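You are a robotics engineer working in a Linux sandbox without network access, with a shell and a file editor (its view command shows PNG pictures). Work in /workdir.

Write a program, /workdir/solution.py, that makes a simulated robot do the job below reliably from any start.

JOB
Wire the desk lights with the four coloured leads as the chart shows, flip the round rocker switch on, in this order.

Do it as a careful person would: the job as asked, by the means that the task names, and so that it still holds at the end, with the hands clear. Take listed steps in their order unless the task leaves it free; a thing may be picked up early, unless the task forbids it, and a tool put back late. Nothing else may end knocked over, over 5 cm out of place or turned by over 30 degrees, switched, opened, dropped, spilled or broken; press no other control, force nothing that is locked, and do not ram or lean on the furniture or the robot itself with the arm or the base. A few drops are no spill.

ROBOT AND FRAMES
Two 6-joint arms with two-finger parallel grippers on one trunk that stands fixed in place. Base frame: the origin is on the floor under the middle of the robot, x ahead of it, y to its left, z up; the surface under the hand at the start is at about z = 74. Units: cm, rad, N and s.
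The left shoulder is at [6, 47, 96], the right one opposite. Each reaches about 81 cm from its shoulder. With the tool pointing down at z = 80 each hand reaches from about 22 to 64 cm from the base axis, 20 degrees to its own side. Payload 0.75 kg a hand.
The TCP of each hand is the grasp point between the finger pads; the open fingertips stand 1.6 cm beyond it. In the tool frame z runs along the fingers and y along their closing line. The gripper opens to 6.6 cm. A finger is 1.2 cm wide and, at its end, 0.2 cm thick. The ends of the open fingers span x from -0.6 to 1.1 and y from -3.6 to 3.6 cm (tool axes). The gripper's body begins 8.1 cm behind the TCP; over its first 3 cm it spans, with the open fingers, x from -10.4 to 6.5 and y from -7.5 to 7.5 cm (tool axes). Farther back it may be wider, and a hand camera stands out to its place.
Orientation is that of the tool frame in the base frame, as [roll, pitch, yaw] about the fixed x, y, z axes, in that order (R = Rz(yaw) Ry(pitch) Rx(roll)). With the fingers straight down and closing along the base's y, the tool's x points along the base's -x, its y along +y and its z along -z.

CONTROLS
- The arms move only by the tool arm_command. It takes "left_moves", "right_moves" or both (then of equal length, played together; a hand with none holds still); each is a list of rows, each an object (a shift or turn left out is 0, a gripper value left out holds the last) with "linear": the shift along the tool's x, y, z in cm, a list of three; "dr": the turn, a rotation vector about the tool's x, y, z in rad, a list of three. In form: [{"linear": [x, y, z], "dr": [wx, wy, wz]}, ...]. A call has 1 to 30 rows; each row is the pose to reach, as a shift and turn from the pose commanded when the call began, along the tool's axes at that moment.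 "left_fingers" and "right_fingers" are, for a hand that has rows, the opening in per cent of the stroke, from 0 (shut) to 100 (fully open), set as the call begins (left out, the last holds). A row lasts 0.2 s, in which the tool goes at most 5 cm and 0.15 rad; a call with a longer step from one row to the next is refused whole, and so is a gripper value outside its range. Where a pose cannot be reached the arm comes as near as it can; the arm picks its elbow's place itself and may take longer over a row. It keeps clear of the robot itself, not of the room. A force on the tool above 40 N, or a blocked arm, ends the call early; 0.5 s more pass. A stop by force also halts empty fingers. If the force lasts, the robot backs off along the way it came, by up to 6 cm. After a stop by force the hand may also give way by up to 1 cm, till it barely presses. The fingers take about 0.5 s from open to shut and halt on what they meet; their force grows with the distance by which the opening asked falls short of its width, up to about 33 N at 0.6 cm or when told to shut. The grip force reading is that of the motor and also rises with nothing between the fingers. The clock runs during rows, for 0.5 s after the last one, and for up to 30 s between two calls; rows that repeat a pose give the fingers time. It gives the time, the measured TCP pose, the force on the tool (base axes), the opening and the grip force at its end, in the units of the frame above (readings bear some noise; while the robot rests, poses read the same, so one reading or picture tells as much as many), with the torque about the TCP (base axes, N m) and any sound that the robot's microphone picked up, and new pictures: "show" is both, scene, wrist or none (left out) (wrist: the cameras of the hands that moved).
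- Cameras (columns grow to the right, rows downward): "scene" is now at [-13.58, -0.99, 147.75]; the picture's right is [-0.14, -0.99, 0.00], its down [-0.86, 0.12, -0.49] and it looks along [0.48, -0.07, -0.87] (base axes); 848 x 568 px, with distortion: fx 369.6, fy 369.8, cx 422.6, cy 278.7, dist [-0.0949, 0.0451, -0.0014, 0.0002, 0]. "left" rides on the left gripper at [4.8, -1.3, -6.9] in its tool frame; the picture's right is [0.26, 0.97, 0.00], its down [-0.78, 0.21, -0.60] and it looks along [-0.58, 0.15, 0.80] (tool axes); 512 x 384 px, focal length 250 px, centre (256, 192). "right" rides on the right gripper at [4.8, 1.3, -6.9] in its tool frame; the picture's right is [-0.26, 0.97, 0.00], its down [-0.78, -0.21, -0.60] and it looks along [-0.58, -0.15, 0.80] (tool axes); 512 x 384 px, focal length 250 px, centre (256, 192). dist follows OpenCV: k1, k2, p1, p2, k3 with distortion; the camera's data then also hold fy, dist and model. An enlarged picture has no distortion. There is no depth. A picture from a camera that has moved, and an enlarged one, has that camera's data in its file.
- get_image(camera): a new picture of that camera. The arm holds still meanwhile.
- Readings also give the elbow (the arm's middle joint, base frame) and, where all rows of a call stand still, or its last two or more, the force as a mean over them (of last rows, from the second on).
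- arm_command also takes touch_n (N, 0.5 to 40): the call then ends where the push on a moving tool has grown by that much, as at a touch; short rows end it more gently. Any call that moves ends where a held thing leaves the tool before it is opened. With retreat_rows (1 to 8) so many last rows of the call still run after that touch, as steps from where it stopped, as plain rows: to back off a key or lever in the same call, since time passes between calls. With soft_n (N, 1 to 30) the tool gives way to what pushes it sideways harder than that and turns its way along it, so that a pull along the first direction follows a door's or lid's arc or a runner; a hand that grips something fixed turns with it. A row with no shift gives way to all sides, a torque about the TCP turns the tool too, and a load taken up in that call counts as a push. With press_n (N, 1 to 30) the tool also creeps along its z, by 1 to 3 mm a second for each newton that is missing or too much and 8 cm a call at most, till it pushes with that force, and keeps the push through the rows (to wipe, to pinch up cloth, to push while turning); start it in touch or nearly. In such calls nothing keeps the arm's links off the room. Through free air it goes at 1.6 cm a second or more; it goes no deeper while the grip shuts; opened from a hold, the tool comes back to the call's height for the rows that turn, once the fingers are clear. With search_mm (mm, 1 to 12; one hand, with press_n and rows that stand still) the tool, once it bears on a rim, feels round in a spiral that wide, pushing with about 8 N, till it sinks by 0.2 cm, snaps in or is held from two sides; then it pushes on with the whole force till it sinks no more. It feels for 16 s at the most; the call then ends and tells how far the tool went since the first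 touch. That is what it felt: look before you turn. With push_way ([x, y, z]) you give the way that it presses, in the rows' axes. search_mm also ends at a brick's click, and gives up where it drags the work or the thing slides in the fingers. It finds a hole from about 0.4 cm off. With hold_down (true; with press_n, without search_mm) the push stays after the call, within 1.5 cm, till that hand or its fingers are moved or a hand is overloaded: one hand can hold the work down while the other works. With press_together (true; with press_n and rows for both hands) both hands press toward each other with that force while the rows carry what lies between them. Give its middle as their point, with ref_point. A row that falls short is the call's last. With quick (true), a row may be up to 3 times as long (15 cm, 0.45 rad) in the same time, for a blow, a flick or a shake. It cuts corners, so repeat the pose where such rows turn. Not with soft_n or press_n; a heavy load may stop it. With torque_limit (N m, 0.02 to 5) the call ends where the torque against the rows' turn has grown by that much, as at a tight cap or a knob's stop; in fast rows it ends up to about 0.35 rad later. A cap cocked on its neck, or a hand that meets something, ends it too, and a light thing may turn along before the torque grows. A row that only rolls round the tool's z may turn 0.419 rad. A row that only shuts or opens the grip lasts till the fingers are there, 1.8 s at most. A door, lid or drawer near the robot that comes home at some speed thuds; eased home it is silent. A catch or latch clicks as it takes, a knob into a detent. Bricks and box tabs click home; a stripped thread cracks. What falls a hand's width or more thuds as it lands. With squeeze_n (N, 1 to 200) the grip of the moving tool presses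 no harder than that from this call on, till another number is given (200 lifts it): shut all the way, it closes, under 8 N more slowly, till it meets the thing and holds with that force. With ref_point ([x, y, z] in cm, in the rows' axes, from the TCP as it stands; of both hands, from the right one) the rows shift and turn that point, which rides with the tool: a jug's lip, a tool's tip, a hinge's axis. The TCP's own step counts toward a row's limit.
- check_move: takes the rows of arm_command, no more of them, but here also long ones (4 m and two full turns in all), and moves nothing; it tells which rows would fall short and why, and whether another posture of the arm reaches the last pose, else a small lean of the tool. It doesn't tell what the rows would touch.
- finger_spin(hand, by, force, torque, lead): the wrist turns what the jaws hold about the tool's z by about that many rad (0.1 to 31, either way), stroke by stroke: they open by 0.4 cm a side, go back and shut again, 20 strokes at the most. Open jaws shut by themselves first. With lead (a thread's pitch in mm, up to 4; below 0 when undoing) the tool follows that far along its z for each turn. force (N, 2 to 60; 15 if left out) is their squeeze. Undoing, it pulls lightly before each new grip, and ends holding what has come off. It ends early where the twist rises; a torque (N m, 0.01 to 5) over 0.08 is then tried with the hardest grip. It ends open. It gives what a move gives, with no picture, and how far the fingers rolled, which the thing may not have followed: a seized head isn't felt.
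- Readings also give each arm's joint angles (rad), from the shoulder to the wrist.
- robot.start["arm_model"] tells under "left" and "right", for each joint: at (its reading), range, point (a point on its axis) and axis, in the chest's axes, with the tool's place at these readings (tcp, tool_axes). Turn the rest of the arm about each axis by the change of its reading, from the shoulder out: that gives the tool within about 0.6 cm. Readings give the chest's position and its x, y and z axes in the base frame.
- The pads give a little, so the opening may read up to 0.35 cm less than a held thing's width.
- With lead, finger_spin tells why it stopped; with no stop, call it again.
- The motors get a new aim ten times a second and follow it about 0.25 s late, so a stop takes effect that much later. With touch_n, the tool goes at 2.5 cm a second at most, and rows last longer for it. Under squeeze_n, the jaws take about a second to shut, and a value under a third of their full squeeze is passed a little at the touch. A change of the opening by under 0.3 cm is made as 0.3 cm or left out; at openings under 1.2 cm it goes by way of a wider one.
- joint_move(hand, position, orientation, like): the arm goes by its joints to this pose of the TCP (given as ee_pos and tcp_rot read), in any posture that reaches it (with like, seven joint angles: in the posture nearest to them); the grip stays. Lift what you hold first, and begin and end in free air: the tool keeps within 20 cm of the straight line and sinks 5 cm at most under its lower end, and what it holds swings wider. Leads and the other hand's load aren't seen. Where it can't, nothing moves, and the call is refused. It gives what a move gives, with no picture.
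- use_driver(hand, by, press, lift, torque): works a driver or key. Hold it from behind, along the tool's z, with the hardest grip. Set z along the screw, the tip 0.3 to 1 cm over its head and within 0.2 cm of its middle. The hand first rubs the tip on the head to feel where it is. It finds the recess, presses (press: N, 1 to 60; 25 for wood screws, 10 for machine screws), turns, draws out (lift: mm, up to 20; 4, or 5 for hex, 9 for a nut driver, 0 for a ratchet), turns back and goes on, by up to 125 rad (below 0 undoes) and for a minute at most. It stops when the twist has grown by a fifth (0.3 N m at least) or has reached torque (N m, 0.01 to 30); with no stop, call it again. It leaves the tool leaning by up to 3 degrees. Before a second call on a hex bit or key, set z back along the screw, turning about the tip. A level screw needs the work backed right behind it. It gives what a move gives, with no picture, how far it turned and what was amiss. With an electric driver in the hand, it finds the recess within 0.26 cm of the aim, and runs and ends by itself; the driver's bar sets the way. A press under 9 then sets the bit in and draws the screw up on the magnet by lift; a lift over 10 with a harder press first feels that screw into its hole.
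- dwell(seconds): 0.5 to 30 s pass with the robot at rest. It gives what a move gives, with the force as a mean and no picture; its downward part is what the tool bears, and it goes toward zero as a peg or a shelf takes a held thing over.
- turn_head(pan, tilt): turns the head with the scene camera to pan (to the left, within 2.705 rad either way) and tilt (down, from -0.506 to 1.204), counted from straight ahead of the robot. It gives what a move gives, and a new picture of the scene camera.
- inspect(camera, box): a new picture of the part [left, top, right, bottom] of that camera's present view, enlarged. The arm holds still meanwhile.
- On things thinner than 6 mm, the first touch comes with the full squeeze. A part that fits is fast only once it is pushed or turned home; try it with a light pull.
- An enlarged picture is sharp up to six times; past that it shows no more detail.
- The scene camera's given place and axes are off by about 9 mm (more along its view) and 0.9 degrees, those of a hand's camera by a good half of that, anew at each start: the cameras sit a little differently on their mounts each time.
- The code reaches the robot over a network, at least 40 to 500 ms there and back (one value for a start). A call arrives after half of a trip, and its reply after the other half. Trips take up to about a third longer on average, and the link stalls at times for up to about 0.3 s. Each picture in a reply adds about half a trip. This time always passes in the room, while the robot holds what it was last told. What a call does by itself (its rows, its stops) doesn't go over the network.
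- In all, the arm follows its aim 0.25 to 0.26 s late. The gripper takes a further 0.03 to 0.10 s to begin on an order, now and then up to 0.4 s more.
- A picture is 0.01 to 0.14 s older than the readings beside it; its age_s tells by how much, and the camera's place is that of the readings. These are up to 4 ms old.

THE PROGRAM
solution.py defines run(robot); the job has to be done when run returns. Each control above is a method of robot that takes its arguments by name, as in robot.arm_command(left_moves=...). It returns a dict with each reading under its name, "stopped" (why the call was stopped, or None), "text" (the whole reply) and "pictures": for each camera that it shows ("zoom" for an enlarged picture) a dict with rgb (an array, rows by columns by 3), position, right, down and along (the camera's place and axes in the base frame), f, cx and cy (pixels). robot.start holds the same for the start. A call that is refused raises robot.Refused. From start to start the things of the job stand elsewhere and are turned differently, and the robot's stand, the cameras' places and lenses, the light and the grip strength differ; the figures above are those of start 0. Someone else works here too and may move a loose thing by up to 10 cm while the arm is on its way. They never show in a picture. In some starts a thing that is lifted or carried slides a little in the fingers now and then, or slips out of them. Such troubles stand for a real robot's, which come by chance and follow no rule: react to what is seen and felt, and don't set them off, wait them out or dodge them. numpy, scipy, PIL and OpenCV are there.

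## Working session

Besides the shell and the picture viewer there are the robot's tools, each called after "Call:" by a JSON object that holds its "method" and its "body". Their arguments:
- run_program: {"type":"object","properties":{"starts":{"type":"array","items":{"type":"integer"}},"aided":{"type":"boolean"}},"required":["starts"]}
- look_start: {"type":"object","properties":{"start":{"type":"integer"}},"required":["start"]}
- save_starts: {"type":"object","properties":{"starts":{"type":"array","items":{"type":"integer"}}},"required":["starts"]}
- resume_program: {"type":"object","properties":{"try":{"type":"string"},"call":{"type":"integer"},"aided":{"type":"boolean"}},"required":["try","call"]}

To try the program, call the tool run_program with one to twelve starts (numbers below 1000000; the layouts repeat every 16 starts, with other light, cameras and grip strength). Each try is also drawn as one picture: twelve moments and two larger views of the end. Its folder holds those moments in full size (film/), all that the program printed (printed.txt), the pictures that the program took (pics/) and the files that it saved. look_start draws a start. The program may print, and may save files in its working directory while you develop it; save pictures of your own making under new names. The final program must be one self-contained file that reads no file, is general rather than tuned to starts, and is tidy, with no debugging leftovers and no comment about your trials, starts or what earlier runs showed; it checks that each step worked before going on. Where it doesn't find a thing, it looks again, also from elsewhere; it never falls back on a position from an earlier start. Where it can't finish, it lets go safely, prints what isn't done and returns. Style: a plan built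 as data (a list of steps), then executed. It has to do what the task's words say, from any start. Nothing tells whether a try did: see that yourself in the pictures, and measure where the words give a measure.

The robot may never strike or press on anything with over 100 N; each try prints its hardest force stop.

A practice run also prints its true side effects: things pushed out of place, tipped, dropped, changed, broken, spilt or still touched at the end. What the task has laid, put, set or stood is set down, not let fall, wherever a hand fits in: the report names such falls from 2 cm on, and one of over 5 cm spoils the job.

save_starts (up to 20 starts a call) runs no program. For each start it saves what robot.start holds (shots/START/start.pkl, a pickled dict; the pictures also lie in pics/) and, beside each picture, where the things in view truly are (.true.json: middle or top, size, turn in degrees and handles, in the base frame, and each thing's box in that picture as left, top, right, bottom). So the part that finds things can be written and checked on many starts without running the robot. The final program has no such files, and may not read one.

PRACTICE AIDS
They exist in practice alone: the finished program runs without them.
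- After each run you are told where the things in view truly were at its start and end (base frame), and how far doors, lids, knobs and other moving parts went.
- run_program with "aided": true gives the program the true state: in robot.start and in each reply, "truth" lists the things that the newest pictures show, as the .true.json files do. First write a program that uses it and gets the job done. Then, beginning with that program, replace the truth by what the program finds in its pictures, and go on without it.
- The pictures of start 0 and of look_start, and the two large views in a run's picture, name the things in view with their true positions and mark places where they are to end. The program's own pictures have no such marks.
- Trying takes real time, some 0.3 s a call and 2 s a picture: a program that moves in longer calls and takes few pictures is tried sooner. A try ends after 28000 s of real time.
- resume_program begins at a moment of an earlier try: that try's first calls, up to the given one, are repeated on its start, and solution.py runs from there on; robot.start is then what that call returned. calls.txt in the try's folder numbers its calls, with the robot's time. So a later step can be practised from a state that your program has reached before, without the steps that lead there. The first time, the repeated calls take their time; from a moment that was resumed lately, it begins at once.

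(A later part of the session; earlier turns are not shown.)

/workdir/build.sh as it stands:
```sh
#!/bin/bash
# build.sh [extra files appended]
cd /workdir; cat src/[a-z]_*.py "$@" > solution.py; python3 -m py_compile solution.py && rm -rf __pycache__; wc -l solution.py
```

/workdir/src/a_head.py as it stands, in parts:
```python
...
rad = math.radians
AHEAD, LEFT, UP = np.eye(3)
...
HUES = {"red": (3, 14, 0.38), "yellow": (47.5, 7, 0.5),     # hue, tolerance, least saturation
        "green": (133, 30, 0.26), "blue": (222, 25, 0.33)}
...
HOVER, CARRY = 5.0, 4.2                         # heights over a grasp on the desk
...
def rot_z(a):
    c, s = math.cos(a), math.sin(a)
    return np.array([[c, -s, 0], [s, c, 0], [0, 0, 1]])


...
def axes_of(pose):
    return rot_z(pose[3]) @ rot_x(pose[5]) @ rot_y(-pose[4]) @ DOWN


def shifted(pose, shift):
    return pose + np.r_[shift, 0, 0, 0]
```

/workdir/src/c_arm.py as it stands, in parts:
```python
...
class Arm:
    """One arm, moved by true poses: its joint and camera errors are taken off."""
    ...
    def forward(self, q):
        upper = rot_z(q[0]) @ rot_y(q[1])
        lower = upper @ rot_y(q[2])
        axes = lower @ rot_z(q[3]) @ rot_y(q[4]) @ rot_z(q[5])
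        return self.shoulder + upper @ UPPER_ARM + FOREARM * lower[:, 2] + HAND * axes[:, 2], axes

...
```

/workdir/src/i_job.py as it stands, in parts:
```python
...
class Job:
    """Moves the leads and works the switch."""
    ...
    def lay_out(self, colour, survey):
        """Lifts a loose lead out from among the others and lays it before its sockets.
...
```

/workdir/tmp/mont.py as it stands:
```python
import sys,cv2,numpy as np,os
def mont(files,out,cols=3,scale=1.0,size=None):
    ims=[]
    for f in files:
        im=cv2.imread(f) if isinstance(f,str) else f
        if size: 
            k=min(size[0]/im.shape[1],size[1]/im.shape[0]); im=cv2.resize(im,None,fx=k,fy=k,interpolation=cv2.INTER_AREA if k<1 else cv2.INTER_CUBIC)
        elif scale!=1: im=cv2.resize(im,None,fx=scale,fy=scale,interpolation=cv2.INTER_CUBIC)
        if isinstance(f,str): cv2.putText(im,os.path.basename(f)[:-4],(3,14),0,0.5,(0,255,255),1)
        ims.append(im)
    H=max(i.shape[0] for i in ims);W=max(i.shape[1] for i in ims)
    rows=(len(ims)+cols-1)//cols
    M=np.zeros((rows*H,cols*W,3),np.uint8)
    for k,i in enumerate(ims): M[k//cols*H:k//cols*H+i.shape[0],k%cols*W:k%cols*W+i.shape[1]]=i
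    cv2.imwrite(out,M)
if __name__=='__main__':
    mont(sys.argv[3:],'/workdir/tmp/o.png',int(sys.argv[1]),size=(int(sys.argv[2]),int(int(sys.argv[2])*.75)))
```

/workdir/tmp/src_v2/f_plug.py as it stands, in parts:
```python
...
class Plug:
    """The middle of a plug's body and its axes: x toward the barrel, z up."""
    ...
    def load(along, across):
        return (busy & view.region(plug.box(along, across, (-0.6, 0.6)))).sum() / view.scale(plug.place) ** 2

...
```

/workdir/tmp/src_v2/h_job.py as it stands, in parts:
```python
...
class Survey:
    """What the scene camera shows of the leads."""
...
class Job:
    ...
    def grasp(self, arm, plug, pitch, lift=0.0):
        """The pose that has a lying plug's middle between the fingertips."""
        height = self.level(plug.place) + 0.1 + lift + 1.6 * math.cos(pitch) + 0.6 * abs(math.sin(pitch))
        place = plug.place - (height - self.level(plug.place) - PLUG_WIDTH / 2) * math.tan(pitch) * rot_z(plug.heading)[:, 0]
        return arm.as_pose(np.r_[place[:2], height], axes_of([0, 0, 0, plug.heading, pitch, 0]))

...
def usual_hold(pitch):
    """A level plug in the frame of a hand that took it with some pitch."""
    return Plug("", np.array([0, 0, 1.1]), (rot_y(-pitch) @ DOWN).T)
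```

```bash
cd /workdir && cat src/h_desk.py src/j_plan.py tmp/sim.py tmp/trace.py tmp/dev.py
```

```text
# --------------------------------------------------------------------------- the desk

@dataclass
class Survey:
    """What the cameras show of the leads."""
    loose: list         # plugs that lie on the desk
    gaps: dict          # for each socket with its plug in it, how far that stands out
    cables: dict        # for each colour, points of the desk that its lead covers

    def others(self, colour):
        return np.concatenate([points for name, points in self.cables.items() if name != colour] + [np.zeros((1, 3))])


class Desk:
    """Finds out where the sockets, the leads and the switch are."""

    def __init__(self, arms, head):
        self.arms, self.head = arms, head
        self.casts = {}
        self.scouting, self.row = [], []
        self.colours = self.sockets = self.inward = None

    def paint(self, view):
        view.masks = colour_masks(view, self.casts[view.camera])
        return view

    def clear_view(self, attempt=0):
        for arm in self.arms:
            arm.park()

    def find_sockets(self, attempt):
        self.head.face(0.0, 0.85 - 0.05 * attempt)
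        ahead, side = [(53, 0), (47, 9), (61, -9)][attempt % 3]
        self.scouting = [self.head.look(np.array([ahead, side + y, DESK_GUESS + SOCKET_HEIGHT]), CLOSE_SPAN)
                         for y in (30, -2, -34, 62, -66)[:5 if attempt else 3]]
        self.casts["scene"] = colour_cast(self.scouting)
        self.row = find_socket_row(self.scouting)
        if len(self.row) != SOCKET_COUNT:
            raise Trouble(f"{len(self.row)} sockets seen")

    def read_chart(self, attempt):
        point = np.mean([spot[0] for spot in self.row], axis=0) + [15, (0, 12, -12)[attempt % 3], 11]
        view = self.paint(self.head.look(point, 76 if attempt else 60))
        self.colours = chart_colours(view, point)
        if self.colours is None:
            raise Trouble("the chart's plug symbols were not made out")
        self.scouting.append(view)

    def calibrate(self, attempt):
        """Has each hand look over its half of the boxes, and works out where the hands truly are."""
        views = list(self.scouting)
        for arm, (end, *_) in zip(self.arms, (self.row[0], self.row[-1])):
            stations = CALIBRATION_POSES if attempt % 2 == 0 else CALIBRATION_POSES[::-1]
            for y, (back, height, yaw, pitch) in zip(np.linspace(end[1], -3 * arm.side, len(stations)), stations):
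                arm.move(np.array([end[0] - back, y, DESK_GUESS + height, rad(yaw) * arm.side, rad(pitch), 0]),
                         opening=STROKE)
                views.append(arm.look())
            arm.park()
            self.casts[arm.name] = colour_cast(views[-len(stations):])
        support = calibrate(self.arms, self.head, views)
        if min(support.get(name, 0) for name in self.casts) < 50:
            raise Trouble("too few features agree between the cameras")
        self.sockets, self.inward = place_socket_row(self.row, views)

    def ends(self, colour):
        """The two sockets of a lead, the left one first."""
        return [socket for socket, name in enumerate(self.colours) if name == colour]

    def level(self, point):
        """The desk's height near a point."""
        return np.interp(point[1], self.sockets[::-1, 1], self.sockets[::-1, 2]) - SOCKET_HEIGHT

    def room(self, point):
        """How far a point is in front of the boxes."""
        return (self.sockets.mean(0) - point) @ self.inward

    def lying(self, colour, back, y):
        """A plug on the desk that points at the boxes from some way in front of them."""
        place = np.array([self.sockets[:, 0].mean() - back, y, 0])
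        return Plug(colour, place + (self.level(place) + PLUG_WIDTH / 2) * UP, np.eye(3))

    def seated(self, socket, gap=0.0, roll=0.0):
        """A plug on a socket's axis, its body a gap away from the box."""
        return Plug(self.colours[socket], self.sockets[socket] - (PLUG_LENGTH / 2 + gap) * self.inward,
                    rot_z(math.atan2(self.inward[1], self.inward[0])) @ rot_x(roll))

    def views(self):
        """Yields more and more views of the desk: from the head first, then from the hands."""
        self.clear_view()
        face, _, level = self.sockets.mean(0) - SOCKET_HEIGHT * UP
        for spots in SURVEY_SPOTS:
            yield [self.head.look(np.array([face - back, y, level]), CLOSE_SPAN) for back, y in spots]
        for arm in self.arms:
            views = []
            for y in (30, 8):
                arm.move(np.array([29, y * arm.side, level + 15, 0, rad(-25), 0]), step=4.0)
                views.append(arm.look())
            arm.park()
            yield views

    def survey(self, colours):
        """Looks the desk over for the plugs of some colours; widens the search where one is missing."""
        middle, views, found = self.sockets.mean(0) - SOCKET_HEIGHT * UP, [], []
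        for fresh in self.views():
            views += map(self.paint, fresh)
            found += [plug for view in fresh for colour in colours for plug in plugs_in_view(
                view, colour, self.level(view.middle(middle)) + PLUG_WIDTH / 2, lambda p: self.room(p) > 0.5)]
            gaps = {socket: gap for colour in colours for socket in self.ends(colour)
                    if (gap := self.gap_at(socket, views)) is not None}
            loose = []
            for colour in colours:
                seated = [self.seated(socket, gaps[socket]) for socket in self.ends(colour) if socket in gaps]
                loose += distinct([p for p in found if p.colour == colour and p.fit > 0.4
                                   and not self.mistaken(p, seated, views[0])])[:2 - len(seated)]
            if len(loose) + len(gaps) == 2 * len(colours):
                break
        cables = {colour: np.concatenate([
            view.on_plane(np.argwhere(view.masks[colour])[::12, ::-1], middle + 0.3 * UP)
            for view in views if view.camera == "scene"]) for colour in HUES}
        return Survey(loose, gaps, {colour: points[(self.room(points) > 0) & (np.abs(points[:, 1]) < 62)]
                                    for colour, points in cables.items()})

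    def mistaken(self, plug, seated, view):
        """Whether what seems to lie on the desk is really a plug in its socket, or part of a box."""
        return self.room(plug.place) < 0.6 or any(
            np.linalg.norm(view.on_plane(view.project(other.place), plug.place) - plug.place) < 1.6
            for other in seated)

    def gap_at(self, socket, views):
        """How far the right plug stands out of a socket, or None if it is not in it."""
        guess = self.seated(socket, 0.15)
        views = [view for view in views if view.shows(guess.box((-2.4, 1.5), (-1, 1), (0,))).all()]
        front = guess.box((0.2, 0.9), (-0.4, 0.4), (0.2,))
        if not views or views[0].masks[guess.colour][views[0].region(front)].mean() < 0.3:
            return None
        plug = refine_plug(guess, views[:1], (0.5, 0.15, 0.02, 0.3, 0.03, 0.05))
        return self.room(plug.place) - PLUG_LENGTH / 2 if plug.fit > 0.7 else None

    def box_tops(self):
        """The middle of the top of the row of boxes."""
        return self.sockets.mean(0) + (BOX_HEIGHT - SOCKET_HEIGHT) * UP + 4 * self.inward

    def find_switch(self):
        for aside in (0, 25, -25):
            spot = self.box_tops() + aside * LEFT
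            if found := find_rocker(self.head.look(spot, CLOSE_SPAN), spot, self.inward, (16, 4)):
                return found
        raise Trouble("the rocker was not seen")


# --------------------------------------------------------------------------- the plan

@dataclass
class Step:
    what: str
    action: object      # called with the number of the attempt
    attempts: int = 3
    vital: bool = True  # nothing can follow if it fails


def preparation(job):
    return [Step("move the hands out of the view", job.desk.clear_view),
            Step("find the sockets", job.desk.find_sockets),
            Step("read the chart", job.desk.read_chart),
            Step("calibrate the hands and cameras", job.desk.calibrate),
            Step("find the leads", job.choose_order)]


def wiring(job):
    return [*(Step(f"wire the {colour} lead", partial(job.wire, colour), 10, vital=False) for colour in job.order),
            Step("have all the plugs right in", job.check_wiring, 8),
            Step("flip the rocker switch on", job.switch_on, 4),
            Step("take the hands away", job.desk.clear_view)]


def execute(job, plan):
    """Carries out the steps in turn; returns those that are not done."""
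    failed = []
    for index, step in enumerate(plan):
        for attempt in range(step.attempts):
            try:
                step.action(attempt)
                break
            except (Trouble, job.robot.Refused) as trouble:
                print(f"Trying to {step.what}: {trouble}")
                job.recover()
        else:
            if step.vital:
                return failed + plan[index:]
            failed.append(step)
    return []


def run(robot):
    job = Job(robot)
    left = [step.what for step in execute(job, preparation(job))]
    if left:
        left += ["wire the lights", "flip the rocker switch on"]
    else:
        left = [step.what for step in execute(job, wiring(job))]
    print("Not done: " + "; ".join(left) if left else "The lights are wired and switched on.")
# kinematic dry run of planning and hoist paths
exec(open('/workdir/tmp/lib.py').read())
import json
class Kin:
    class Refused(Exception): pass
    def __init__(s,start): s.start=start
def make(x,y0):
    st=pickle.load(open('shots/0/start.pkl','rb')); job=Job(Kin(st)); d=job.desk
    d.colours=('blue', 'blue', 'yellow', 'green', 'yellow', 'red', 'green', 'red'); d.inward=AHEAD
    d.sockets=np.array([[x,y0+y,76.4] for y in (35.4, 22.3, 17.5, 12.7, 3.2, -3.2, -17.0, -33.4)]); return job
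if __name__=='__main__':
  for s in range(16):
    T=json.load(open(f'shots/{s}/pics/000_scene.true.json')); T=T if isinstance(T,list) else T['things']
    if s==0: print(T[1])
def _d(x):
    if isinstance(x, Plug): return f'<{x.colour} {x.place} {np.degrees(x.heading):.0f} fit {x.fit:.2f}>'
    if isinstance(x, Arm): return x.name
    if isinstance(x, Survey): return f'{" ".join(map(_d, x.loose))} gaps ' + str({k: round(float(v), 2) for k, v in x.gaps.items()})
    if isinstance(x, (float, np.floating)): return f'{x:.2f}'
    if isinstance(x, (View, list)): return '..'
    return str(x)
_R = [None]
def _wrap(owner, name, pre=None, post=None):
    f = getattr(owner, name) if owner else globals()[name]
    def g(*a, **k):
        if pre: print(f'[{_R[0].n}]', name, pre(*a, **k))
        r = f(*a, **k)
        if post: print(f'[{_R[0].n}]  ', name, '->', post(r, *a, **k))
        return r
    if owner: setattr(owner, name, g)
    else: globals()[name] = g
_args = lambda s, *a, **k: ' '.join(map(_d, a))
for _n in ('pick', 'insert', 'lay_down', 'switch_on', 'push_home'): _wrap(Job, _n, _args)
_wrap(Job, 'hoist', lambda s, a, o, t, p: f'{a.name} over {o[:2]} tail {t[:2]} end {p[:2]}')
_wrap(Desk, 'survey', None, lambda r, *a: _d(r))
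_wrap(Job, 'choose_order', None, lambda r, s, *a: (s.order, s.desk.sockets[[0, -1]].ravel()))
_wrap(None, 'calibrate', None, lambda r, *a: r)
_wrap(None, 'landing_for', None, lambda r, v, p, a: f'{_d(p)} {r[0]} {r[1]}')
_wrap(Job, 'measure_hold', None, lambda r, s, arm: f'{s.held[arm].place} pitch {np.degrees(math.atan2(s.held[arm].axes[2, 0], -s.held[arm].axes[0, 0])):.1f}')
_wrap(Arm, 'grip', None, lambda r, s, o: f'{o} width {s.width()} miss {s.miss()}')
_wrap(Arm, 'press', lambda s, *a, **k: f'{k.get("search_mm", "follow")} miss {s.miss()} pose {np.degrees(s.aim[3:]).round()}', lambda r, s, *a, **k: f"{r} went {s.sunk()} t {s.reply['time_s']}")
_wrap(Job, 'tug', lambda s, c, sv: c)
_wrap(None, 'lamps_lit', None, lambda r, *a: r)
class _Late(Exception): pass
_sv = Desk.survey
def _limited(s, c):
    if _R[0].t > LIMIT: raise _Late('time limit of the trial')
    return _sv(s, c)
Desk.survey = _limited; LIMIT = 1000
_run = run
def run(robot):
    _R[0] = _Rec(robot); t = _time.time()
    import sys, traceback
    out = sys.stdout; sys.stdout = open('log.txt', 'w', buffering=1)
    try: _run(_R[0])
    except Exception: traceback.print_exc(file=sys.stdout)
    finally: sys.stdout = out
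    L = open('log.txt').read().split('\n')
    print(*[l[:150] for l in L if l.startswith(('Trying', 'Not done', 'The lights')) or 'Error' in l][-8:], f'real {_time.time() - t:.0f}', sep='\n')


# ---- development harness
import pickle as _pk, os as _os, time as _time
np.set_printoptions(precision=2, suppress=True, linewidth=200)
REPLAY = None
class _Rec:
    def __init__(s, robot):
        s._r = robot; s.start = robot.start; s.Refused = robot.Refused; s.n = 0; s.old = []
        if REPLAY:
            with open(f'/workdir/runs/{REPLAY[0]}/calls.pkl', 'rb') as f: s.old = [_pk.load(f) for _ in range(REPLAY[1] + 1)]
            s.start = s._dec(s.old[0][2])
        s.f = open('calls.pkl', 'wb'); s._keep('start', {}, s.start)
        _os.makedirs('dbg', exist_ok=True)
    def _dec(s, r):
        return dict(r, pictures={c: dict(p, rgb=cv2.imdecode(p['rgb'], -1)) for c, p in r['pictures'].items()})
    def _keep(s, name, kw, r):
        d = dict(r); d['pictures'] = {c: dict(p, rgb=cv2.imencode('.png', p['rgb'])[1]) for c, p in (r.get('pictures') or {}).items()}
        _pk.dump((name, kw, d), s.f); s.f.flush()
    def __getattr__(s, name):
        def call(**kw):
            if s.n + 1 < len(s.old):
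                assert s.old[s.n + 1][0] == name, (s.n + 1, name, s.old[s.n + 1][0])
                r = s._dec(s.old[s.n + 1][2])
            else: r = getattr(s._r, name)(**kw)
            s.n += 1; s._keep(name, kw, r); s.t = r.get('time_s', getattr(s, 't', 0))
            if r.get('stopped'): print(f'   [call {s.n}] STOP', r['stopped'][:250])
            for l in r['text'].split('\n'):
                if 'out of reach' in l or 'sound' in l or 'heard' in l: print(f'   [call {s.n}]', l[:170])
            return r
        return call
```

```bash
cd /workdir && cat src/f_plug.py tmp/lib.py tmp/sl.sh tmp/strip.py; ls runs shots; python3 -c "
import json
T=json.load(open('shots/0/pics/000_scene.true.json')); T=T if isinstance(T,list) else T['things']
for t in T: print({k:v for k,v in t.items() if k!='box'})
"
```

```text
# --------------------------------------------------------------------------- plugs

@dataclass
class Plug:
    """The middle of a plug's body and its axes: x toward the barrel, z up."""
    colour: str
    place: np.ndarray
    axes: np.ndarray
    fit: float = 0.0

    @property
    def heading(self):
        return math.atan2(self.axes[1, 0], self.axes[0, 0])

    def point(self, ahead):
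        return self.place + ahead * self.axes[:, 0]

    def box(self, along, across, up):
        """The corners of a box given by its ranges in the plug's own axes."""
        return self.place + np.array(list(itertools.product(along, across, up))) @ self.axes.T


def plug_parts():
    """Points on the hulls of a plug's body, its relief and its barrel."""
    signs = np.array(list(itertools.product((-1, 1), repeat=3)))
    ways = unit(np.array(list(itertools.product((0, 1), repeat=3))[1:], float))
    body = signs[:, None] * (np.array([PLUG_LENGTH, PLUG_WIDTH, PLUG_WIDTH]) / 2 + PLUG_ROUNDING * (ways - 1))
    angles = np.linspace(0, 2 * math.pi, 12, endpoint=False)

    def ring(x, radius):
        return np.c_[np.full(12, x), radius * np.cos(angles), radius * np.sin(angles)]

    end = PLUG_LENGTH / 2
    return (body.reshape(-1, 3), np.r_[ring(-end, 0.45), ring(-end - RELIEF, 0.31)],
            np.r_[ring(end, 0.27), ring(end + BARREL - 0.1, 0.25)])


PLUG_PARTS = plug_parts()


def plug_hulls(view, place, axes):
    return [view.project(place + part @ axes.T) for part in PLUG_PARTS]


def outside_hull(corners, pixels):
    """How far pixels lie outside the hull of some corners."""
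    hull = corners[cv2.convexHull(corners.astype(np.float32), returnPoints=False).ravel()]
    edges = np.roll(hull, -1, 0) - hull
    normals = np.c_[edges[:, 1], -edges[:, 0]] / np.maximum(np.linalg.norm(edges, axis=1), 1e-9)[:, None]
    return (pixels @ normals.T - (hull * normals).sum(1)).max(1)


def colour_evidence(view, colour):
    """1 where a view shows the colour, 0 where something may hide it, else -1."""
    hiding = np.any([mask for name, mask in view.masks.items() if name != colour], axis=0) | view.hidden
    own = cv2.morphologyEx(view.masks[colour].astype(np.uint8), cv2.MORPH_CLOSE, disc(1.5)) > 0
    return np.where(own, 1, np.where(cv2.dilate(hiding.astype(np.uint8), disc(2)), 0, -1)).astype(np.float32)


def match_plug(view, colour, evidence, near, headings):
    """The plug lying flat near a point that best explains a view's colours."""
    scale, half, slack = 10, 42, 12
    shrink = scale / view.scale(near)
    origin = view.project(near)
    patch = cv2.warpAffine(evidence, np.c_[shrink * np.eye(2), half + slack - shrink * origin],
                           (2 * (half + slack) + 1,) * 2)
    best = Plug(colour, near, np.eye(3), -1)
    for heading in headings:
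        body, relief, barrel = ((h - origin) * shrink + half for h in plug_hulls(view, near, rot_z(heading)))
        shape = fill_hull(fill_hull(np.zeros((2 * half + 1,) * 2, np.float32), relief, 2), body, 1)
        weights = fill_hull(-cv2.dilate(fill_hull(np.zeros_like(shape), body, 1), disc(4)), barrel, -2)
        weights = np.where(shape > 0, shape, weights)
        scores = cv2.matchTemplate(patch, weights, cv2.TM_CCORR) / np.abs(weights).sum()
        _, score, _, where = cv2.minMaxLoc(scores)
        if score > best.fit:
            place = view.on_plane(origin + (np.array(where) - slack) / shrink, near)
            best = Plug(colour, place, rot_z(heading), score)
    return best


def plugs_in_view(view, colour, level, wanted):
    """All that looks like a plug of a colour with its middle at a level, where wanted(point) holds."""
    evidence = colour_evidence(view, colour)
    solid = cv2.morphologyEx((evidence > 0).astype(np.uint8), cv2.MORPH_CLOSE, disc(2))
    depth = cv2.distanceTransform(solid, cv2.DIST_L2, 3)
    found = []
    for _ in range(14):
        _, thickness, _, pixel = cv2.minMaxLoc(depth)
        near = view.on_plane(pixel, level * UP)
        scale = view.scale(near)
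        if thickness < 0.34 * scale or scale <= 0:
            break
        cv2.circle(depth, pixel, round(max(thickness * 1.3, 0.9 * scale)), 0, -1)
        if wanted(near) and thickness < 1.9 * scale:
            found.append(match_plug(view, colour, evidence, near, np.radians(np.arange(0, 360, 10))))
    return found


def distinct(plugs):
    """The best-fitting plugs that don't lie in each other's place."""
    kept = []
    for plug in sorted(plugs, key=lambda p: -p.fit):
        spine = np.array([plug.point(t) for t in (-0.8, 0, 0.8)])
        if all(np.linalg.norm(spine - other.point(t), axis=1).min() > 0.9 for other in kept for t in (-0.8, 0, 0.8)):
            kept.append(plug)
    return kept


def colour_edge(view, colour):
    """The pixels along which a colour borders on its background."""
    evidence = colour_evidence(view, colour)
    own = (evidence > 0).astype(np.uint8)
    contours = [c[:, 0] for c in cv2.findContours(own, cv2.RETR_EXTERNAL, cv2.CHAIN_APPROX_NONE)[0]]
    edge = np.concatenate(contours) if contours else np.zeros((0, 2), int)
    doubtful = cv2.dilate(np.pad(evidence[1:-1, 1:-1] == 0, 1, constant_values=True).astype(np.uint8), disc(1))
    return edge[doubtful[edge[:, 1], edge[:, 0]] == 0].astype(float)


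def refine_plug(plug, views, spread):
    """Fits a plug's outline to its colour's edges.

    spread tells how far it may shift along and turn about each of its own axes."""
    spread = np.array(spread, float)
    edges = [(view, colour_edge(view, plug.colour)) for view in views if view.shows(plug.place)]

    def posed(x):
        return plug.place + plug.axes @ (x[:3] * spread[:3]), plug.axes @ turn(x[3:] * spread[3:])

    def gaps(x, view, pixels):
        body, relief, _ = plug_hulls(view, *posed(x))
        return (np.minimum(outside_hull(body, pixels), outside_hull(relief, pixels)) + 0.5) / view.scale(plug.place)

    def misses(x, chosen, noise):
        gap = np.concatenate([gaps(x, view, pixels) for view, pixels in chosen]) / noise
        return np.r_[0.5 * gap / (1 + gap ** 2) ** 0.35, x]

    x, share = np.zeros(6), 0.0
    for reach in (0.5, 0.2, 0.1):
        chosen = [(view, edge[np.abs(gaps(x, view, edge)) < reach]) for view, edge in edges]
        chosen = [(view, pixels[::max(1, round(view.scale(plug.place) / 12))]) for view, pixels in chosen]
        if sum(len(pixels) for _, pixels in chosen) < 20:
            return Plug(plug.colour, plug.place, plug.axes, 0.0)
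        x = least_squares(misses, x, args=(chosen, reach / 5), max_nfev=12).x
    place, axes = posed(x)
    for view, _ in edges:
        evidence = colour_evidence(view, plug.colour)[view.region(place + PLUG_PARTS[0] @ axes.T)]
        share += (evidence > 0).sum() / max(1, (evidence != 0).sum()) / len(edges)
    return Plug(plug.colour, place, axes, share)


def landing_for(view, plug, rank):
    """How far behind a plug's middle the fingers can come down, and whether a cable lies over its front."""
    outline = view.region(plug.place + PLUG_PARTS[0] @ plug.axes.T) | view.region(
        plug.place + PLUG_PARTS[1] @ plug.axes.T)
    own = cv2.dilate(outline.astype(np.uint8), disc(0.12 * view.scale(plug.place))) > 0
    busy = np.any(list(view.masks.values()), axis=0) & ~own

    def load(along, across):
        return (busy & view.region(plug.box(along, across, (-0.6, 0.6)))).sum() / view.scale(plug.place) ** 2

    costs = {back: 0.03 * abs(back) + sum(load((-back - 0.7, -back + 0.6), (side, 1.4 * side)) for side in (1, -1))
             for back in (0, -0.5, 0.6, 1.2, 1.8, 2.4, 3.0, 3.6)}
    ranked = sorted(costs, key=costs.get)
    covered = load((-0.3, PLUG_LENGTH / 2 + BARREL), (-1.2, 1.2)) > 0.15
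    return ranked[rank], covered


def cable_stretches(colour, own, others, source):
    """Bare, straight bits of a cable, laid out like plugs; those some 6 cm from a source come first."""
    near, apart, stretches = KDTree(own), KDTree(others), []
    for point in own[::15]:
        points = own[near.query_ball_point(point, 1.3)]
        spread, ways = np.linalg.eigh(np.cov(points[:, :2].T)) if len(points) > 10 else ([1, 1], None)
        if spread[0] < 0.05 and spread[1] > 0.3:
            cost = abs(np.linalg.norm(point - source) - 6) + 4 * max(0, 2 - apart.query(point)[0])
            stretches += [(cost, Plug(colour, points.mean(0), rot_z(math.atan2(*(side * ways[::-1, 1])))))
                          for side in np.sign(ways[0, 1]) * np.array([1, -1])]
    return [stretch for _, stretch in sorted(stretches, key=lambda s: s[0])]


import glob as _g, pickle, sys, os, time
for _f in sorted(_g.glob('/workdir/src/[a-z]_*.py')): exec(compile(open(_f).read(), _f, 'exec'))
np.set_printoptions(precision=2, suppress=True, linewidth=200)
sys.path.insert(0, '/workdir/tmp')
from mont import mont
def load(run):
    d = _g.glob(f'/workdir/runs/{run}*')[0] if not os.path.isdir(f'/workdir/runs/{run}') else f'/workdir/runs/{run}'
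    out = []
    with open(d + '/calls.pkl', 'rb') as f:
        while True:
            try: out.append(pickle.load(f))
            except EOFError: break
    return out
def dec(r):
    r = dict(r); r['pictures'] = {c: dict(p, rgb=cv2.imdecode(p['rgb'], -1)) for c, p in r['pictures'].items()}
    return r
class Fake:
    def __init__(s, calls): s.start = dec(calls[0][2])
def views_of(calls):
    """arms, head, list of (index, view) for all pictures taken"""
    robot = Fake(calls); arms = [Arm(robot, 'left'), Arm(robot, 'right')]; head = Head(robot); out = []
    for i, (name, kw, r) in enumerate(calls):
        if name in ('arm_command', 'joint_move', 'dwell'):
            for a in arms:
                if f'{a.name}_ee_pos' in r and (name == 'dwell' or kw.get('hand') == a.name or f'{a.name}_moves' in kw): a.reply = r
        if name == 'turn_head': head.plain = dec(r)['pictures']['scene']
        if name in ('inspect', 'get_image'):
            cam = kw['camera']; p = dec(r)['pictures']['zoom' if name == 'inspect' else cam]
            v = View(p, cam, None if cam == 'scene' else arms[cam == 'right'].joints()); v.index = i; v.reply = r
            v.width = None if cam == 'scene' else arms[cam == 'right'].width()
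            out.append(v)
    return arms, head, out
def recam(arms, head, views):
    for v in views:
        v.place, v.axes = head.camera(v.told) if v.joints is None else arms[v.camera == 'right'].camera(v.joints)
def bgr(v): return cv2.cvtColor(v.rgb, cv2.COLOR_RGB2BGR)
def pt(p): return tuple(int(round(x)) for x in p)
def paint(views, hidden=None):
    for cam in set(v.camera for v in views):
        vs=[v for v in views if v.camera==cam]; cast=colour_cast(vs)
        for v in vs: v.masks=colour_masks(v,cast); v.hidden=np.zeros(v.grey.shape,bool)
def draw(im, v, p, col=(255,255,255), k=1):
    for h in plug_hulls(v,p.place,p.axes):
        cv2.polylines(im,[cv2.convexHull(np.round(((h+.5)*k-.5)*8).astype(np.int32))],True,col,1,cv2.LINE_AA,shift=3)
    return im
def calibrated(run, n=24):
    calls=load(run); arms, head, V = views_of(calls); fn=f'/workdir/tmp/cal_{run}.pkl'
    if os.path.exists(fn): e=pickle.load(open(fn,'rb')); arms[0].errors,arms[1].errors,head.errors=e
    else: calibrate(arms, head, V[:n]); pickle.dump((arms[0].errors,arms[1].errors,head.errors),open(fn,'wb'))
    recam(arms,head,V)
    for cam in ('scene','left','right'):
        cast=colour_cast([v for v in V[:n] if v.camera==cam])
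        for v in V:
            if v.camera==cam: v.masks=colour_masks(v,cast); v.hidden=np.zeros(v.grey.shape,bool); v.cast=cast
    return calls,arms,head,V
#!/bin/bash
# short log
sed -e 's/; the commanded pose is now the measured one//; s/(the readings are from after the stop)//; s/stopped in row [0-9]* ([a-z]* hand): //; s/np\.//g; s/  */ /g; s/the force on the tool passed its limit at//; s/from the left//; s/ 7[45]\.[0-9]* *\]/]/g; s/{.force.: 22, .search_mm.: \(.\)}/s\1/' /workdir/runs/$1/log.txt | grep -v 'heard: snap\|grip -> 2.4\|it sank and bears\|plug_in . 0\|is_home -> True' | cut -c1-${2:-150}
# strip.py RUN [calls...]: top-down mosaics of the surveys in which something changed
exec(open('/workdir/tmp/lib.py').read())
import re
run=sys.argv[1]; calls=load(run); log=open(f'runs/{run}/log.txt').read()
step=float(os.environ.get('STEP',0.19)); lo=int(sys.argv[2]) if len(sys.argv)>2 else 0; hi=int(sys.argv[3]) if len(sys.argv)>3 else 10**6
I=[i for i,(n,kw,r) in enumerate(calls) if n=='inspect' and kw['camera']=='scene' and i>55]
groups=[]
for i in I:
    if groups and groups[-1][-1]==i-1: groups[-1].append(i)
    else: groups.append([i])
ims=[]; last=None
for g in groups:
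    if not lo<=g[0]<=hi: continue
    V=[View(dec(calls[i][2])['pictures']['zoom'],'scene') for i in g]
    if len(V)<3: continue
    grid=plane_grid(np.array([38,-1,74.5]),-LEFT,-AHEAD,(45,18),step); im=np.zeros(grid.shape,np.uint8)
    for v in V[::-1]:
        m=v.shows(grid,2); im[m]=v.flatten(bgr(v),grid)[m]
    if last is not None and (np.abs(im.astype(int)-last).max(2)*(im.min(2)>0)*(last.min(2)>0)>45).mean()<float(os.environ.get('TH',0.008)): continue
    last=im.copy(); im=cv2.convertScaleAbs(im,alpha=160/np.median(im[im>0]))
    cv2.putText(im,str(g[0]),(3,im.shape[0]-8),0,0.55,(255,255,255),2); ims.append(im)
print(len(ims)); mont(ims[:int(os.environ.get('N',18))],'tmp/o.png',int(os.environ.get('C',3)))
runs:
002_start1
003_start0
004_start0
004_start9
005_start0
006_start0
006_start11
006_start14
006_start2
006_start5
006_start9
007_start0
008_start0
009_start0
009_start9
010_start3
011_start20
011_start23
011_start24
011_start26
011_start28
011_start30
012_start0
012_start1
012_start11
012_start13
012_start15
012_start3
012_start5
012_start6

shots:
0
1
10
11
12
13
14
15
2
3
4
5
6
7
8
9
{'name': 'blue lead', 'centre': [29.4, -4.5, 74.3], 'corners': [[39.5, -7.9, 74.7], [39.6, -1.4, 74.7], [23.4, 0.9, 74.2], [24.6, -11.3, 74.2]], 'top_z': 74.7}
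{'name': 'blue plug', 'centre': [41.8, -1.4, 74.7], 'size': [1.4, 1.4, 4.8], 'yaw': -92.0, 'tilt': 89, 'foot_top_z': [74.0, 75.4]}
{'name': 'blue plug', 'centre': [41.8, -7.9, 74.7], 'size': [1.4, 1.4, 4.8], 'yaw': -91.0, 'tilt': 90, 'foot_top_z': [74.0, 75.4]}
{'name': 'red lead', 'centre': [30.3, 8.9, 74.3], 'corners': [[41.0, 8.8, 74.7], [39.1, 14.9, 74.7], [23.3, 13.2, 74.2], [26.9, 1.3, 74.5]], 'top_z': 74.7}
{'name': 'red plug', 'centre': [41.3, 15.6, 74.7], 'size': [1.4, 1.4, 4.8], 'yaw': -73.0, 'tilt': 90, 'foot_top_z': [74.0, 75.4]}
{'name': 'red plug', 'centre': [43.1, 9.4, 74.7], 'size': [1.4, 1.4, 4.8], 'yaw': -73.0, 'tilt': 90, 'foot_top_z': [74.0, 75.4]}
{'name': 'green lead', 'centre': [27.5, -23.7, 74.3], 'corners': [[38.1, -23.9, 74.7], [23.8, -16.4, 74.2], [20.4, -27.9, 74.2], [36.1, -30.0, 74.7]], 'top_z': 74.7}
{'name': 'green plug', 'centre': [40.2, -24.6, 74.7], 'size': [1.4, 1.4, 4.8], 'yaw': -108.0, 'tilt': 90, 'foot_top_z': [74.0, 75.4]}
{'name': 'green plug', 'centre': [38.2, -30.7, 74.7], 'size': [1.4, 1.4, 4.8], 'yaw': -108.0, 'tilt': 90, 'foot_top_z': [74.0, 75.4]}
{'name': 'yellow lead', 'centre': [29.9, 36.5, 74.3], 'corners': [[40.1, 33.6, 74.7], [28.3, 44.4, 74.2], [21.9, 34.4, 74.2], [36.5, 28.3, 74.7]], 'top_z': 74.7}
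{'name': 'yellow plug', 'centre': [41.9, 32.4, 74.7], 'size': [1.4, 1.4, 4.8], 'yaw': -123.0, 'tilt': 90, 'foot_top_z': [74.0, 75.4]}
{'name': 'yellow plug', 'centre': [38.4, 27.0, 74.7], 'size': [1.4, 1.4, 4.8], 'yaw': -123.0, 'tilt': 90, 'foot_top_z': [74.0, 75.4]}
{'name': 'round rocker switch', 'centre': [51.8, 1.5, 79.0], 'moves': 'turns', 'axis': [1.0, 0.0, 0.0], 'pivot': [51.8, 1.5, 78.7], 'now': -10.0, 'shut_open': [-10.0, 10.0]}
{'name': 'wiring chart', 'centre': [65.2, -1.4, 87.3], 'size': [42.0, 17.8, 26.5], 'yaw': -91.0, 'tilt': 0, 'foot_top_z': [74.0, 100.5]}
```

```bash
cd /workdir && cat > tmp/sim.py <<'EOF'
# kinematic dry run of planning and hoist paths
exec(open('/workdir/tmp/lib.py').read())
import json
class Kin:
    class Refused(Exception): pass
    def __init__(s,start): s.start=start
def make(x,y0):
    st=pickle.load(open('shots/0/start.pkl','rb')); job=Job(Kin(st)); d=job.desk
    d.colours=('blue', 'blue', 'yellow', 'green', 'yellow', 'red', 'green', 'red'); d.inward=AHEAD
    d.sockets=np.array([[x,y0+y,76.4] for y in (35.4, 22.3, 17.5, 12.7, 3.2, -3.2, -17.0, -33.4)]); return job
def truth(s):
    T=json.load(open(f'shots/{s}/pics/000_scene.true.json')); T=T if isinstance(T,list) else T['things']
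    sw=[t for t in T if 'rocker' in t['name']][0]['centre']
    plugs=[Plug(t['name'].split()[0],np.array(t['centre']),rot_z(rad(t['yaw']+90)),1.0) for t in T if t['name'].endswith('plug')]
    cables={}
    for t in T:
        if t['name'].endswith('lead'):
            c=np.array(t['corners']); cables[t['name'].split()[0]]=np.concatenate([np.linspace(c[i],c[(i+1)%4],30) for i in range(4)])
    return sw[0]-3.8,sw[1],plugs,cables
LOG=[]
def send(self,rows,opening=None):
    LOG.append((self,np.array(rows))); self.commanded=self.forward(rows[-1])
Arm.send=send
Arm.width=lambda s:1.3
Arm.anchor=lambda s:None
def pick(self,arm,plug,pitch):
    arm.aim=shifted(self.grasp(arm,plug,pitch),CARRY*UP); arm.commanded=(arm.aim[:3],axes_of(arm.aim)); h=usual_hold(pitch); self.held[arm]=Plug(plug.colour,h.place,h.axes); INFO.append(f'{arm.name[0]} {plug.place[:2]} {np.degrees(plug.heading):.0f} p{np.degrees(pitch):.0f}')
Job.pick=pick
Job.insert=lambda s,a,k: INFO.append(f'in {k}')
Job.lay_down=lambda s,a,p: INFO.append(f'lay')
_h=Job.hoist
def hoist(s,a,o,t,p):
    LOG.clear(); _h(s,a,o,t,p); Q=np.concatenate([r for _,r in LOG]); P=np.array([a.forward(q)[0] for q in Q])
    INFO.append(f'tail {t[:2]} rows {len(Q)} top {P[:,2].max():.0f} minx {P[:,0].min():.0f} dq {np.abs(np.diff(Q,axis=0)).max():.2f} q5 {Q[:,4].min():.2f} q3 {Q[:,2].min():.2f}')
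    PATHS.append(P)
Job.hoist=hoist
INFO=[]; PATHS=[]
if __name__=='__main__':
  for s in map(int,sys.argv[1:]):
    x,y0,plugs,cables=truth(s); job=make(x,y0); print('==',s,round(x),y0)
    for c in HUES:
        INFO.clear(); t=time.time()
        try: job.lay_out(c,Survey([p for p in plugs if p.colour==c],{},cables))
        except Exception as e: INFO.append(repr(e))
        print(' ',c,*INFO,f'{time.time()-t:.1f}s')
EOF
python3 tmp/sim.py 0 1 2 3 4 5 6 7 8 9 10 11 12 13 14 15
```

```text
== 0 48 1.5
  red l [41.3 15.6] 17 p30 tail [ 34.5 -13.5] rows 109 top 135 minx 24 dq 0.16 q5 0.43 q3 0.45 in 5 0.2s
  yellow l [41.9 32.4] -33 p15 tail [36.  -4.5] rows 113 top 135 minx 23 dq 0.09 q5 0.47 q3 0.75 in 2 0.2s
  green r [ 40.2 -24.6] -18 p20 tail [36.  10.5] rows 113 top 135 minx 23 dq 0.14 q5 0.57 q3 0.51 in 6 0.2s
  blue l [41.8 -1.4] -2 p10 tail [36.  10.5] rows 100 top 136 minx 23 dq 0.09 q5 0.48 q3 0.79 in 0 0.2s
== 1 53 -8.5
  red r [44.4  0.9] 23 p20 tail [ 45.5 -42. ] rows 113 top 135 minx 27 dq 0.10 q5 0.66 q3 1.08 in 5 0.2s
  yellow l [43.2 23.2] -6 p20 tail [36.5 -7.5] rows 103 top 135 minx 25 dq 0.13 q5 0.50 q3 0.59 in 2 0.2s
  green r [ 43.4 -36.7] 24 p15 tail [44.   4.5] rows 117 top 135 minx 26 dq 0.10 q5 0.47 q3 0.53 in 6 0.2s
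  blue r [ 44.  -12.3] 26 p20 tail [41.  10.5] rows 110 top 135 minx 23 dq 0.09 q5 0.44 q3 0.51 lay 0.2s
== 2 53 -3.5
  red r [40.4  1.7] -15 p20 tail [ 47.  -37.5] rows 125 top 136 minx 28 dq 0.11 q5 0.67 q3 0.71 in 5 0.2s
  yellow l [44.4 30.8] -30 p15 tail [47. -6.] rows 115 top 135 minx 23 dq 0.09 q5 0.42 q3 0.56 in 2 0.2s
  green r [ 39.8 -30.7] 14 p10 tail [33.5  7.5] rows 118 top 135 minx 26 dq 0.09 q5 0.58 q3 0.73 in 6 0.2s
  blue r [44.3 -9.7] -5 p20 tail [33.5  7.5] rows 102 top 135 minx 26 dq 0.14 q5 0.66 q3 0.73 lay 0.2s
== 3 48 1.5
  red l [38.9 15.5] 30 p30 tail [ 34.5 -13.5] rows 111 top 135 minx 24 dq 0.17 q5 0.43 q3 0.45 in 5 0.2s
  yellow l [37.1 24.9] -14 p15 tail [42.  0.] rows 109 top 135 minx 23 dq 0.10 q5 0.49 q3 0.78 in 2 0.2s
  green r [ 38.3 -19.8] 8 p20 tail [33.   7.5] rows 109 top 135 minx 24 dq 0.16 q5 0.49 q3 0.75 in 6 0.3s
  blue l [41.3 -4.6] -11 p20 tail [40.5 46.5] rows 126 top 136 minx 23 dq 0.11 q5 0.47 q3 0.82 in 1 0.2s
== 4 53 -3.5
  red r [44.   0.3] -16 p20 tail [ 45.5 -37.5] rows 125 top 136 minx 27 dq 0.11 q5 0.65 q3 0.75 in 5 0.2s
  yellow l [39.9 21.6] 2 p20 tail [45.5 -7.5] rows 112 top 135 minx 23 dq 0.15 q5 0.44 q3 0.51 in 2 0.2s
  green r [ 39.8 -28.8] 19 p15 tail [38.  6.] rows 111 top 135 minx 25 dq 0.09 q5 0.46 q3 0.65 in 6 0.2s
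  blue r [ 42.3 -13. ] 33 p20 tail [35.   7.5] rows 102 top 135 minx 25 dq 0.11 q5 0.50 q3 0.67 lay 0.2s
== 5 53 -8.5
  red l [46.7 13.2] -12 p20 tail [42.5 -9. ] rows 104 top 135 minx 23 dq 0.10 q5 0.45 q3 0.51 lay 0.2s
  yellow l [42. 21.] -21 p20 tail [ 38. -12.] rows 110 top 135 minx 25 dq 0.10 q5 0.43 q3 0.53 in 2 0.2s
  green r [ 38.9 -33.6] -16 p20 tail [36.5  0. ] rows 108 top 134 minx 25 dq 0.21 q5 0.45 q3 0.98 in 6 0.3s
  blue r [ 40.8 -14.9] 36 p20 tail [36.5  9. ] rows 109 top 135 minx 24 dq 0.10 q5 0.44 q3 0.57 lay 0.2s
== 6 48 1.5
  red l [41.6 17.1] -26 p20 tail [34.5 -7.5] rows 105 top 135 minx 24 dq 0.17 q5 0.49 q3 0.69 in 5 0.2s
  yellow l [39.8 33.6] -29 p10 tail [40.5  0. ] rows 113 top 135 minx 23 dq 0.08 q5 0.56 q3 0.84 in 2 0.2s
  green r [ 41.4 -18.2] -18 p20 tail [42.  9.] rows 111 top 135 minx 23 dq 0.14 q5 0.43 q3 0.53 in 6 0.2s
  blue l [42.  -5.5] -7 p25 tail [40.5 46.5] rows 129 top 136 minx 23 dq 0.13 q5 0.43 q3 0.74 in 1 0.2s
== 7 53 -3.4
  red r [39.7  7.2] 32 p20 tail [ 45.5 -37.5] rows 114 top 136 minx 27 dq 0.11 q5 0.66 q3 0.86 in 5 0.2s
  yellow l [49.  19.1] -1 p20 tail [47.  6.] rows 96 top 135 minx 23 dq 0.12 q5 0.64 q3 0.87 in 2 0.2s
  green r [ 43.5 -18.4] -14 p20 tail [45.5  7.5] rows 111 top 135 minx 25 dq 0.12 q5 0.44 q3 0.51 in 6 0.2s
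  blue l [41.1 -3.3] 2 p20 tail [45.5  7.5] rows 108 top 136 minx 24 dq 0.11 q5 0.39 q3 0.82 in 0 0.2s
== 8 48 1.5
  red l [42.4 12.2] 5 p30 tail [ 40.5 -10.5] rows 109 top 136 minx 23 dq 0.16 q5 0.43 q3 0.52 in 5 0.2s
  yellow l [43.6 23.9] -1 p20 tail [34.5 -4.5] rows 103 top 135 minx 24 dq 0.14 q5 0.52 q3 0.81 in 2 0.2s
  green r [ 42.5 -17.4] -18 p20 tail [34.5  7.5] rows 108 top 135 minx 24 dq 0.13 q5 0.57 q3 0.69 in 6 0.2s
  blue l [42.6 -3.5] -11 p20 tail [40.5 46.5] rows 126 top 136 minx 23 dq 0.11 q5 0.47 q3 0.89 in 1 0.2s
== 9 53 1.5
  red l [49.  9.] -7 p25 tail [ 36.5 -10.5] rows 97 top 135 minx 25 dq 0.13 q5 0.59 q3 0.48 in 5 0.2s
  yellow l [42.3 27.6] -6 p20 tail [41.  6.] rows 107 top 135 minx 23 dq 0.13 q5 0.43 q3 1.02 in 2 0.2s
  green r [ 48.8 -23.3] -8 p20 tail [41.   7.5] rows 111 top 135 minx 23 dq 0.14 q5 0.57 q3 0.53 in 6 0.2s
  blue r [46.3 -7.8] -11 p20 tail [39.5  7.5] rows 105 top 135 minx 24 dq 0.12 q5 0.65 q3 0.54 lay 0.2s
== 10 48 1.5
  red l [40.1 14. ] 34 p30 tail [ 34.5 -13.5] rows 113 top 135 minx 24 dq 0.16 q5 0.43 q3 0.45 in 5 0.2s
  yellow l [37.3 28. ] 15 p20 tail [33.  -4.5] rows 109 top 135 minx 24 dq 0.15 q5 0.52 q3 0.86 in 2 0.2s
  green r [ 39.1 -24.3] 23 p15 tail [33.  13.5] rows 119 top 135 minx 24 dq 0.11 q5 0.49 q3 0.45 in 6 0.2s
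  blue l [37.9  3.3] 21 p10 tail [40.5 16.5] rows 109 top 136 minx 23 dq 0.10 q5 0.48 q3 0.99 in 0 0.2s
== 11 53 1.5
  red l [41.9 14.2] -6 p25 tail [ 32. -15.] rows 107 top 135 minx 26 dq 0.18 q5 0.39 q3 0.45 in 5 0.2s
  yellow l [43.7 38.3] -35 p15 tail [44.   4.5] rows 114 top 134 minx 22 dq 0.10 q5 0.50 q3 0.93 in 2 0.3s
  green r [ 44.3 -20.9] 6 p20 tail [35. 12.] rows 110 top 135 minx 26 dq 0.13 q5 0.50 q3 0.50 in 6 0.2s
  blue l [41.3 -2.2] -19 p15 tail [47.  16.5] rows 105 top 136 minx 23 dq 0.10 q5 0.44 q3 0.98 in 0 0.2s
== 12 48 1.6
  red l [38.  15.8] -36 p20 tail [ 40.5 -10.5] rows 113 top 135 minx 23 dq 0.11 q5 0.43 q3 0.51 in 5 0.2s
  yellow l [35.5 28.7] 32 p20 tail [40.5 -3. ] rows 113 top 135 minx 23 dq 0.13 q5 0.53 q3 0.76 in 2 0.2s
  green r [ 43.3 -20. ] -31 p20 tail [40.5  9. ] rows 114 top 135 minx 23 dq 0.12 q5 0.50 q3 0.53 in 6 0.2s
  blue r [39.3 -9.4] 38 p20 tail [40.5 10.5] rows 110 top 135 minx 23 dq 0.11 q5 0.43 q3 0.49 lay 0.2s
== 13 53 1.5
  red r [44.3  2.4] 0 p30 tail [ 45.5 -31.5] rows 118 top 136 minx 27 dq 0.14 q5 0.62 q3 0.74 in 5 0.2s
  yellow l [43.  26.6] 25 p20 tail [47. 12.] rows 100 top 134 minx 23 dq 0.14 q5 0.57 q3 1.02 in 2 0.2s
  green r [ 41.8 -17.1] 24 p20 tail [32.  6.] rows 110 top 135 minx 26 dq 0.14 q5 0.49 q3 0.79 in 6 0.2s
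  blue l [41.8 -2. ] -33 p15 tail [47. 15.] rows 102 top 135 minx 23 dq 0.08 q5 0.44 q3 1.02 in 0 0.2s
== 14 53 -8.4
  red r [47.2  1.1] 7 p20 tail [ 45.5 -42. ] rows 121 top 136 minx 27 dq 0.10 q5 0.65 q3 0.79 in 5 0.2s
  yellow l [42.  25.3] -25 p15 tail [45.5 -7.5] rows 114 top 135 minx 23 dq 0.10 q5 0.44 q3 0.51 in 2 0.2s
  green r [ 42.3 -29.6] 25 p15 tail [41.  3.] rows 113 top 135 minx 23 dq 0.09 q5 0.49 q3 0.73 in 6 0.2s
  blue r [ 43.5 -11.1] 18 p20 tail [41.  10.5] rows 106 top 135 minx 23 dq 0.10 q5 0.44 q3 0.51 lay 0.2s
== 15 53 1.6
  red l [48.1 18.1] -7 p35 tail [ 32. -15.] rows 110 top 135 minx 26 dq 0.27 q5 0.36 q3 0.45 in 5 0.2s
  yellow l [44.8 31.4] 23 p20 tail [38.   4.5] rows 106 top 134 minx 25 dq 0.12 q5 0.56 q3 1.05 in 2 0.2s
  green r [ 38.1 -26.6] -4 p20 tail [38.  6.] rows 113 top 135 minx 25 dq 0.19 q5 0.46 q3 0.65 in 6 0.2s
  blue l [47.9  5.3] -19 p15 tail [45.5  7.5] rows 93 top 134 minx 27 dq 0.08 q5 0.44 q3 0.99 in 0 0.2s
```

```bash
cd /workdir && ./build.sh tmp/dev.py tmp/trace.py
```

```text
1596 solution.py
```

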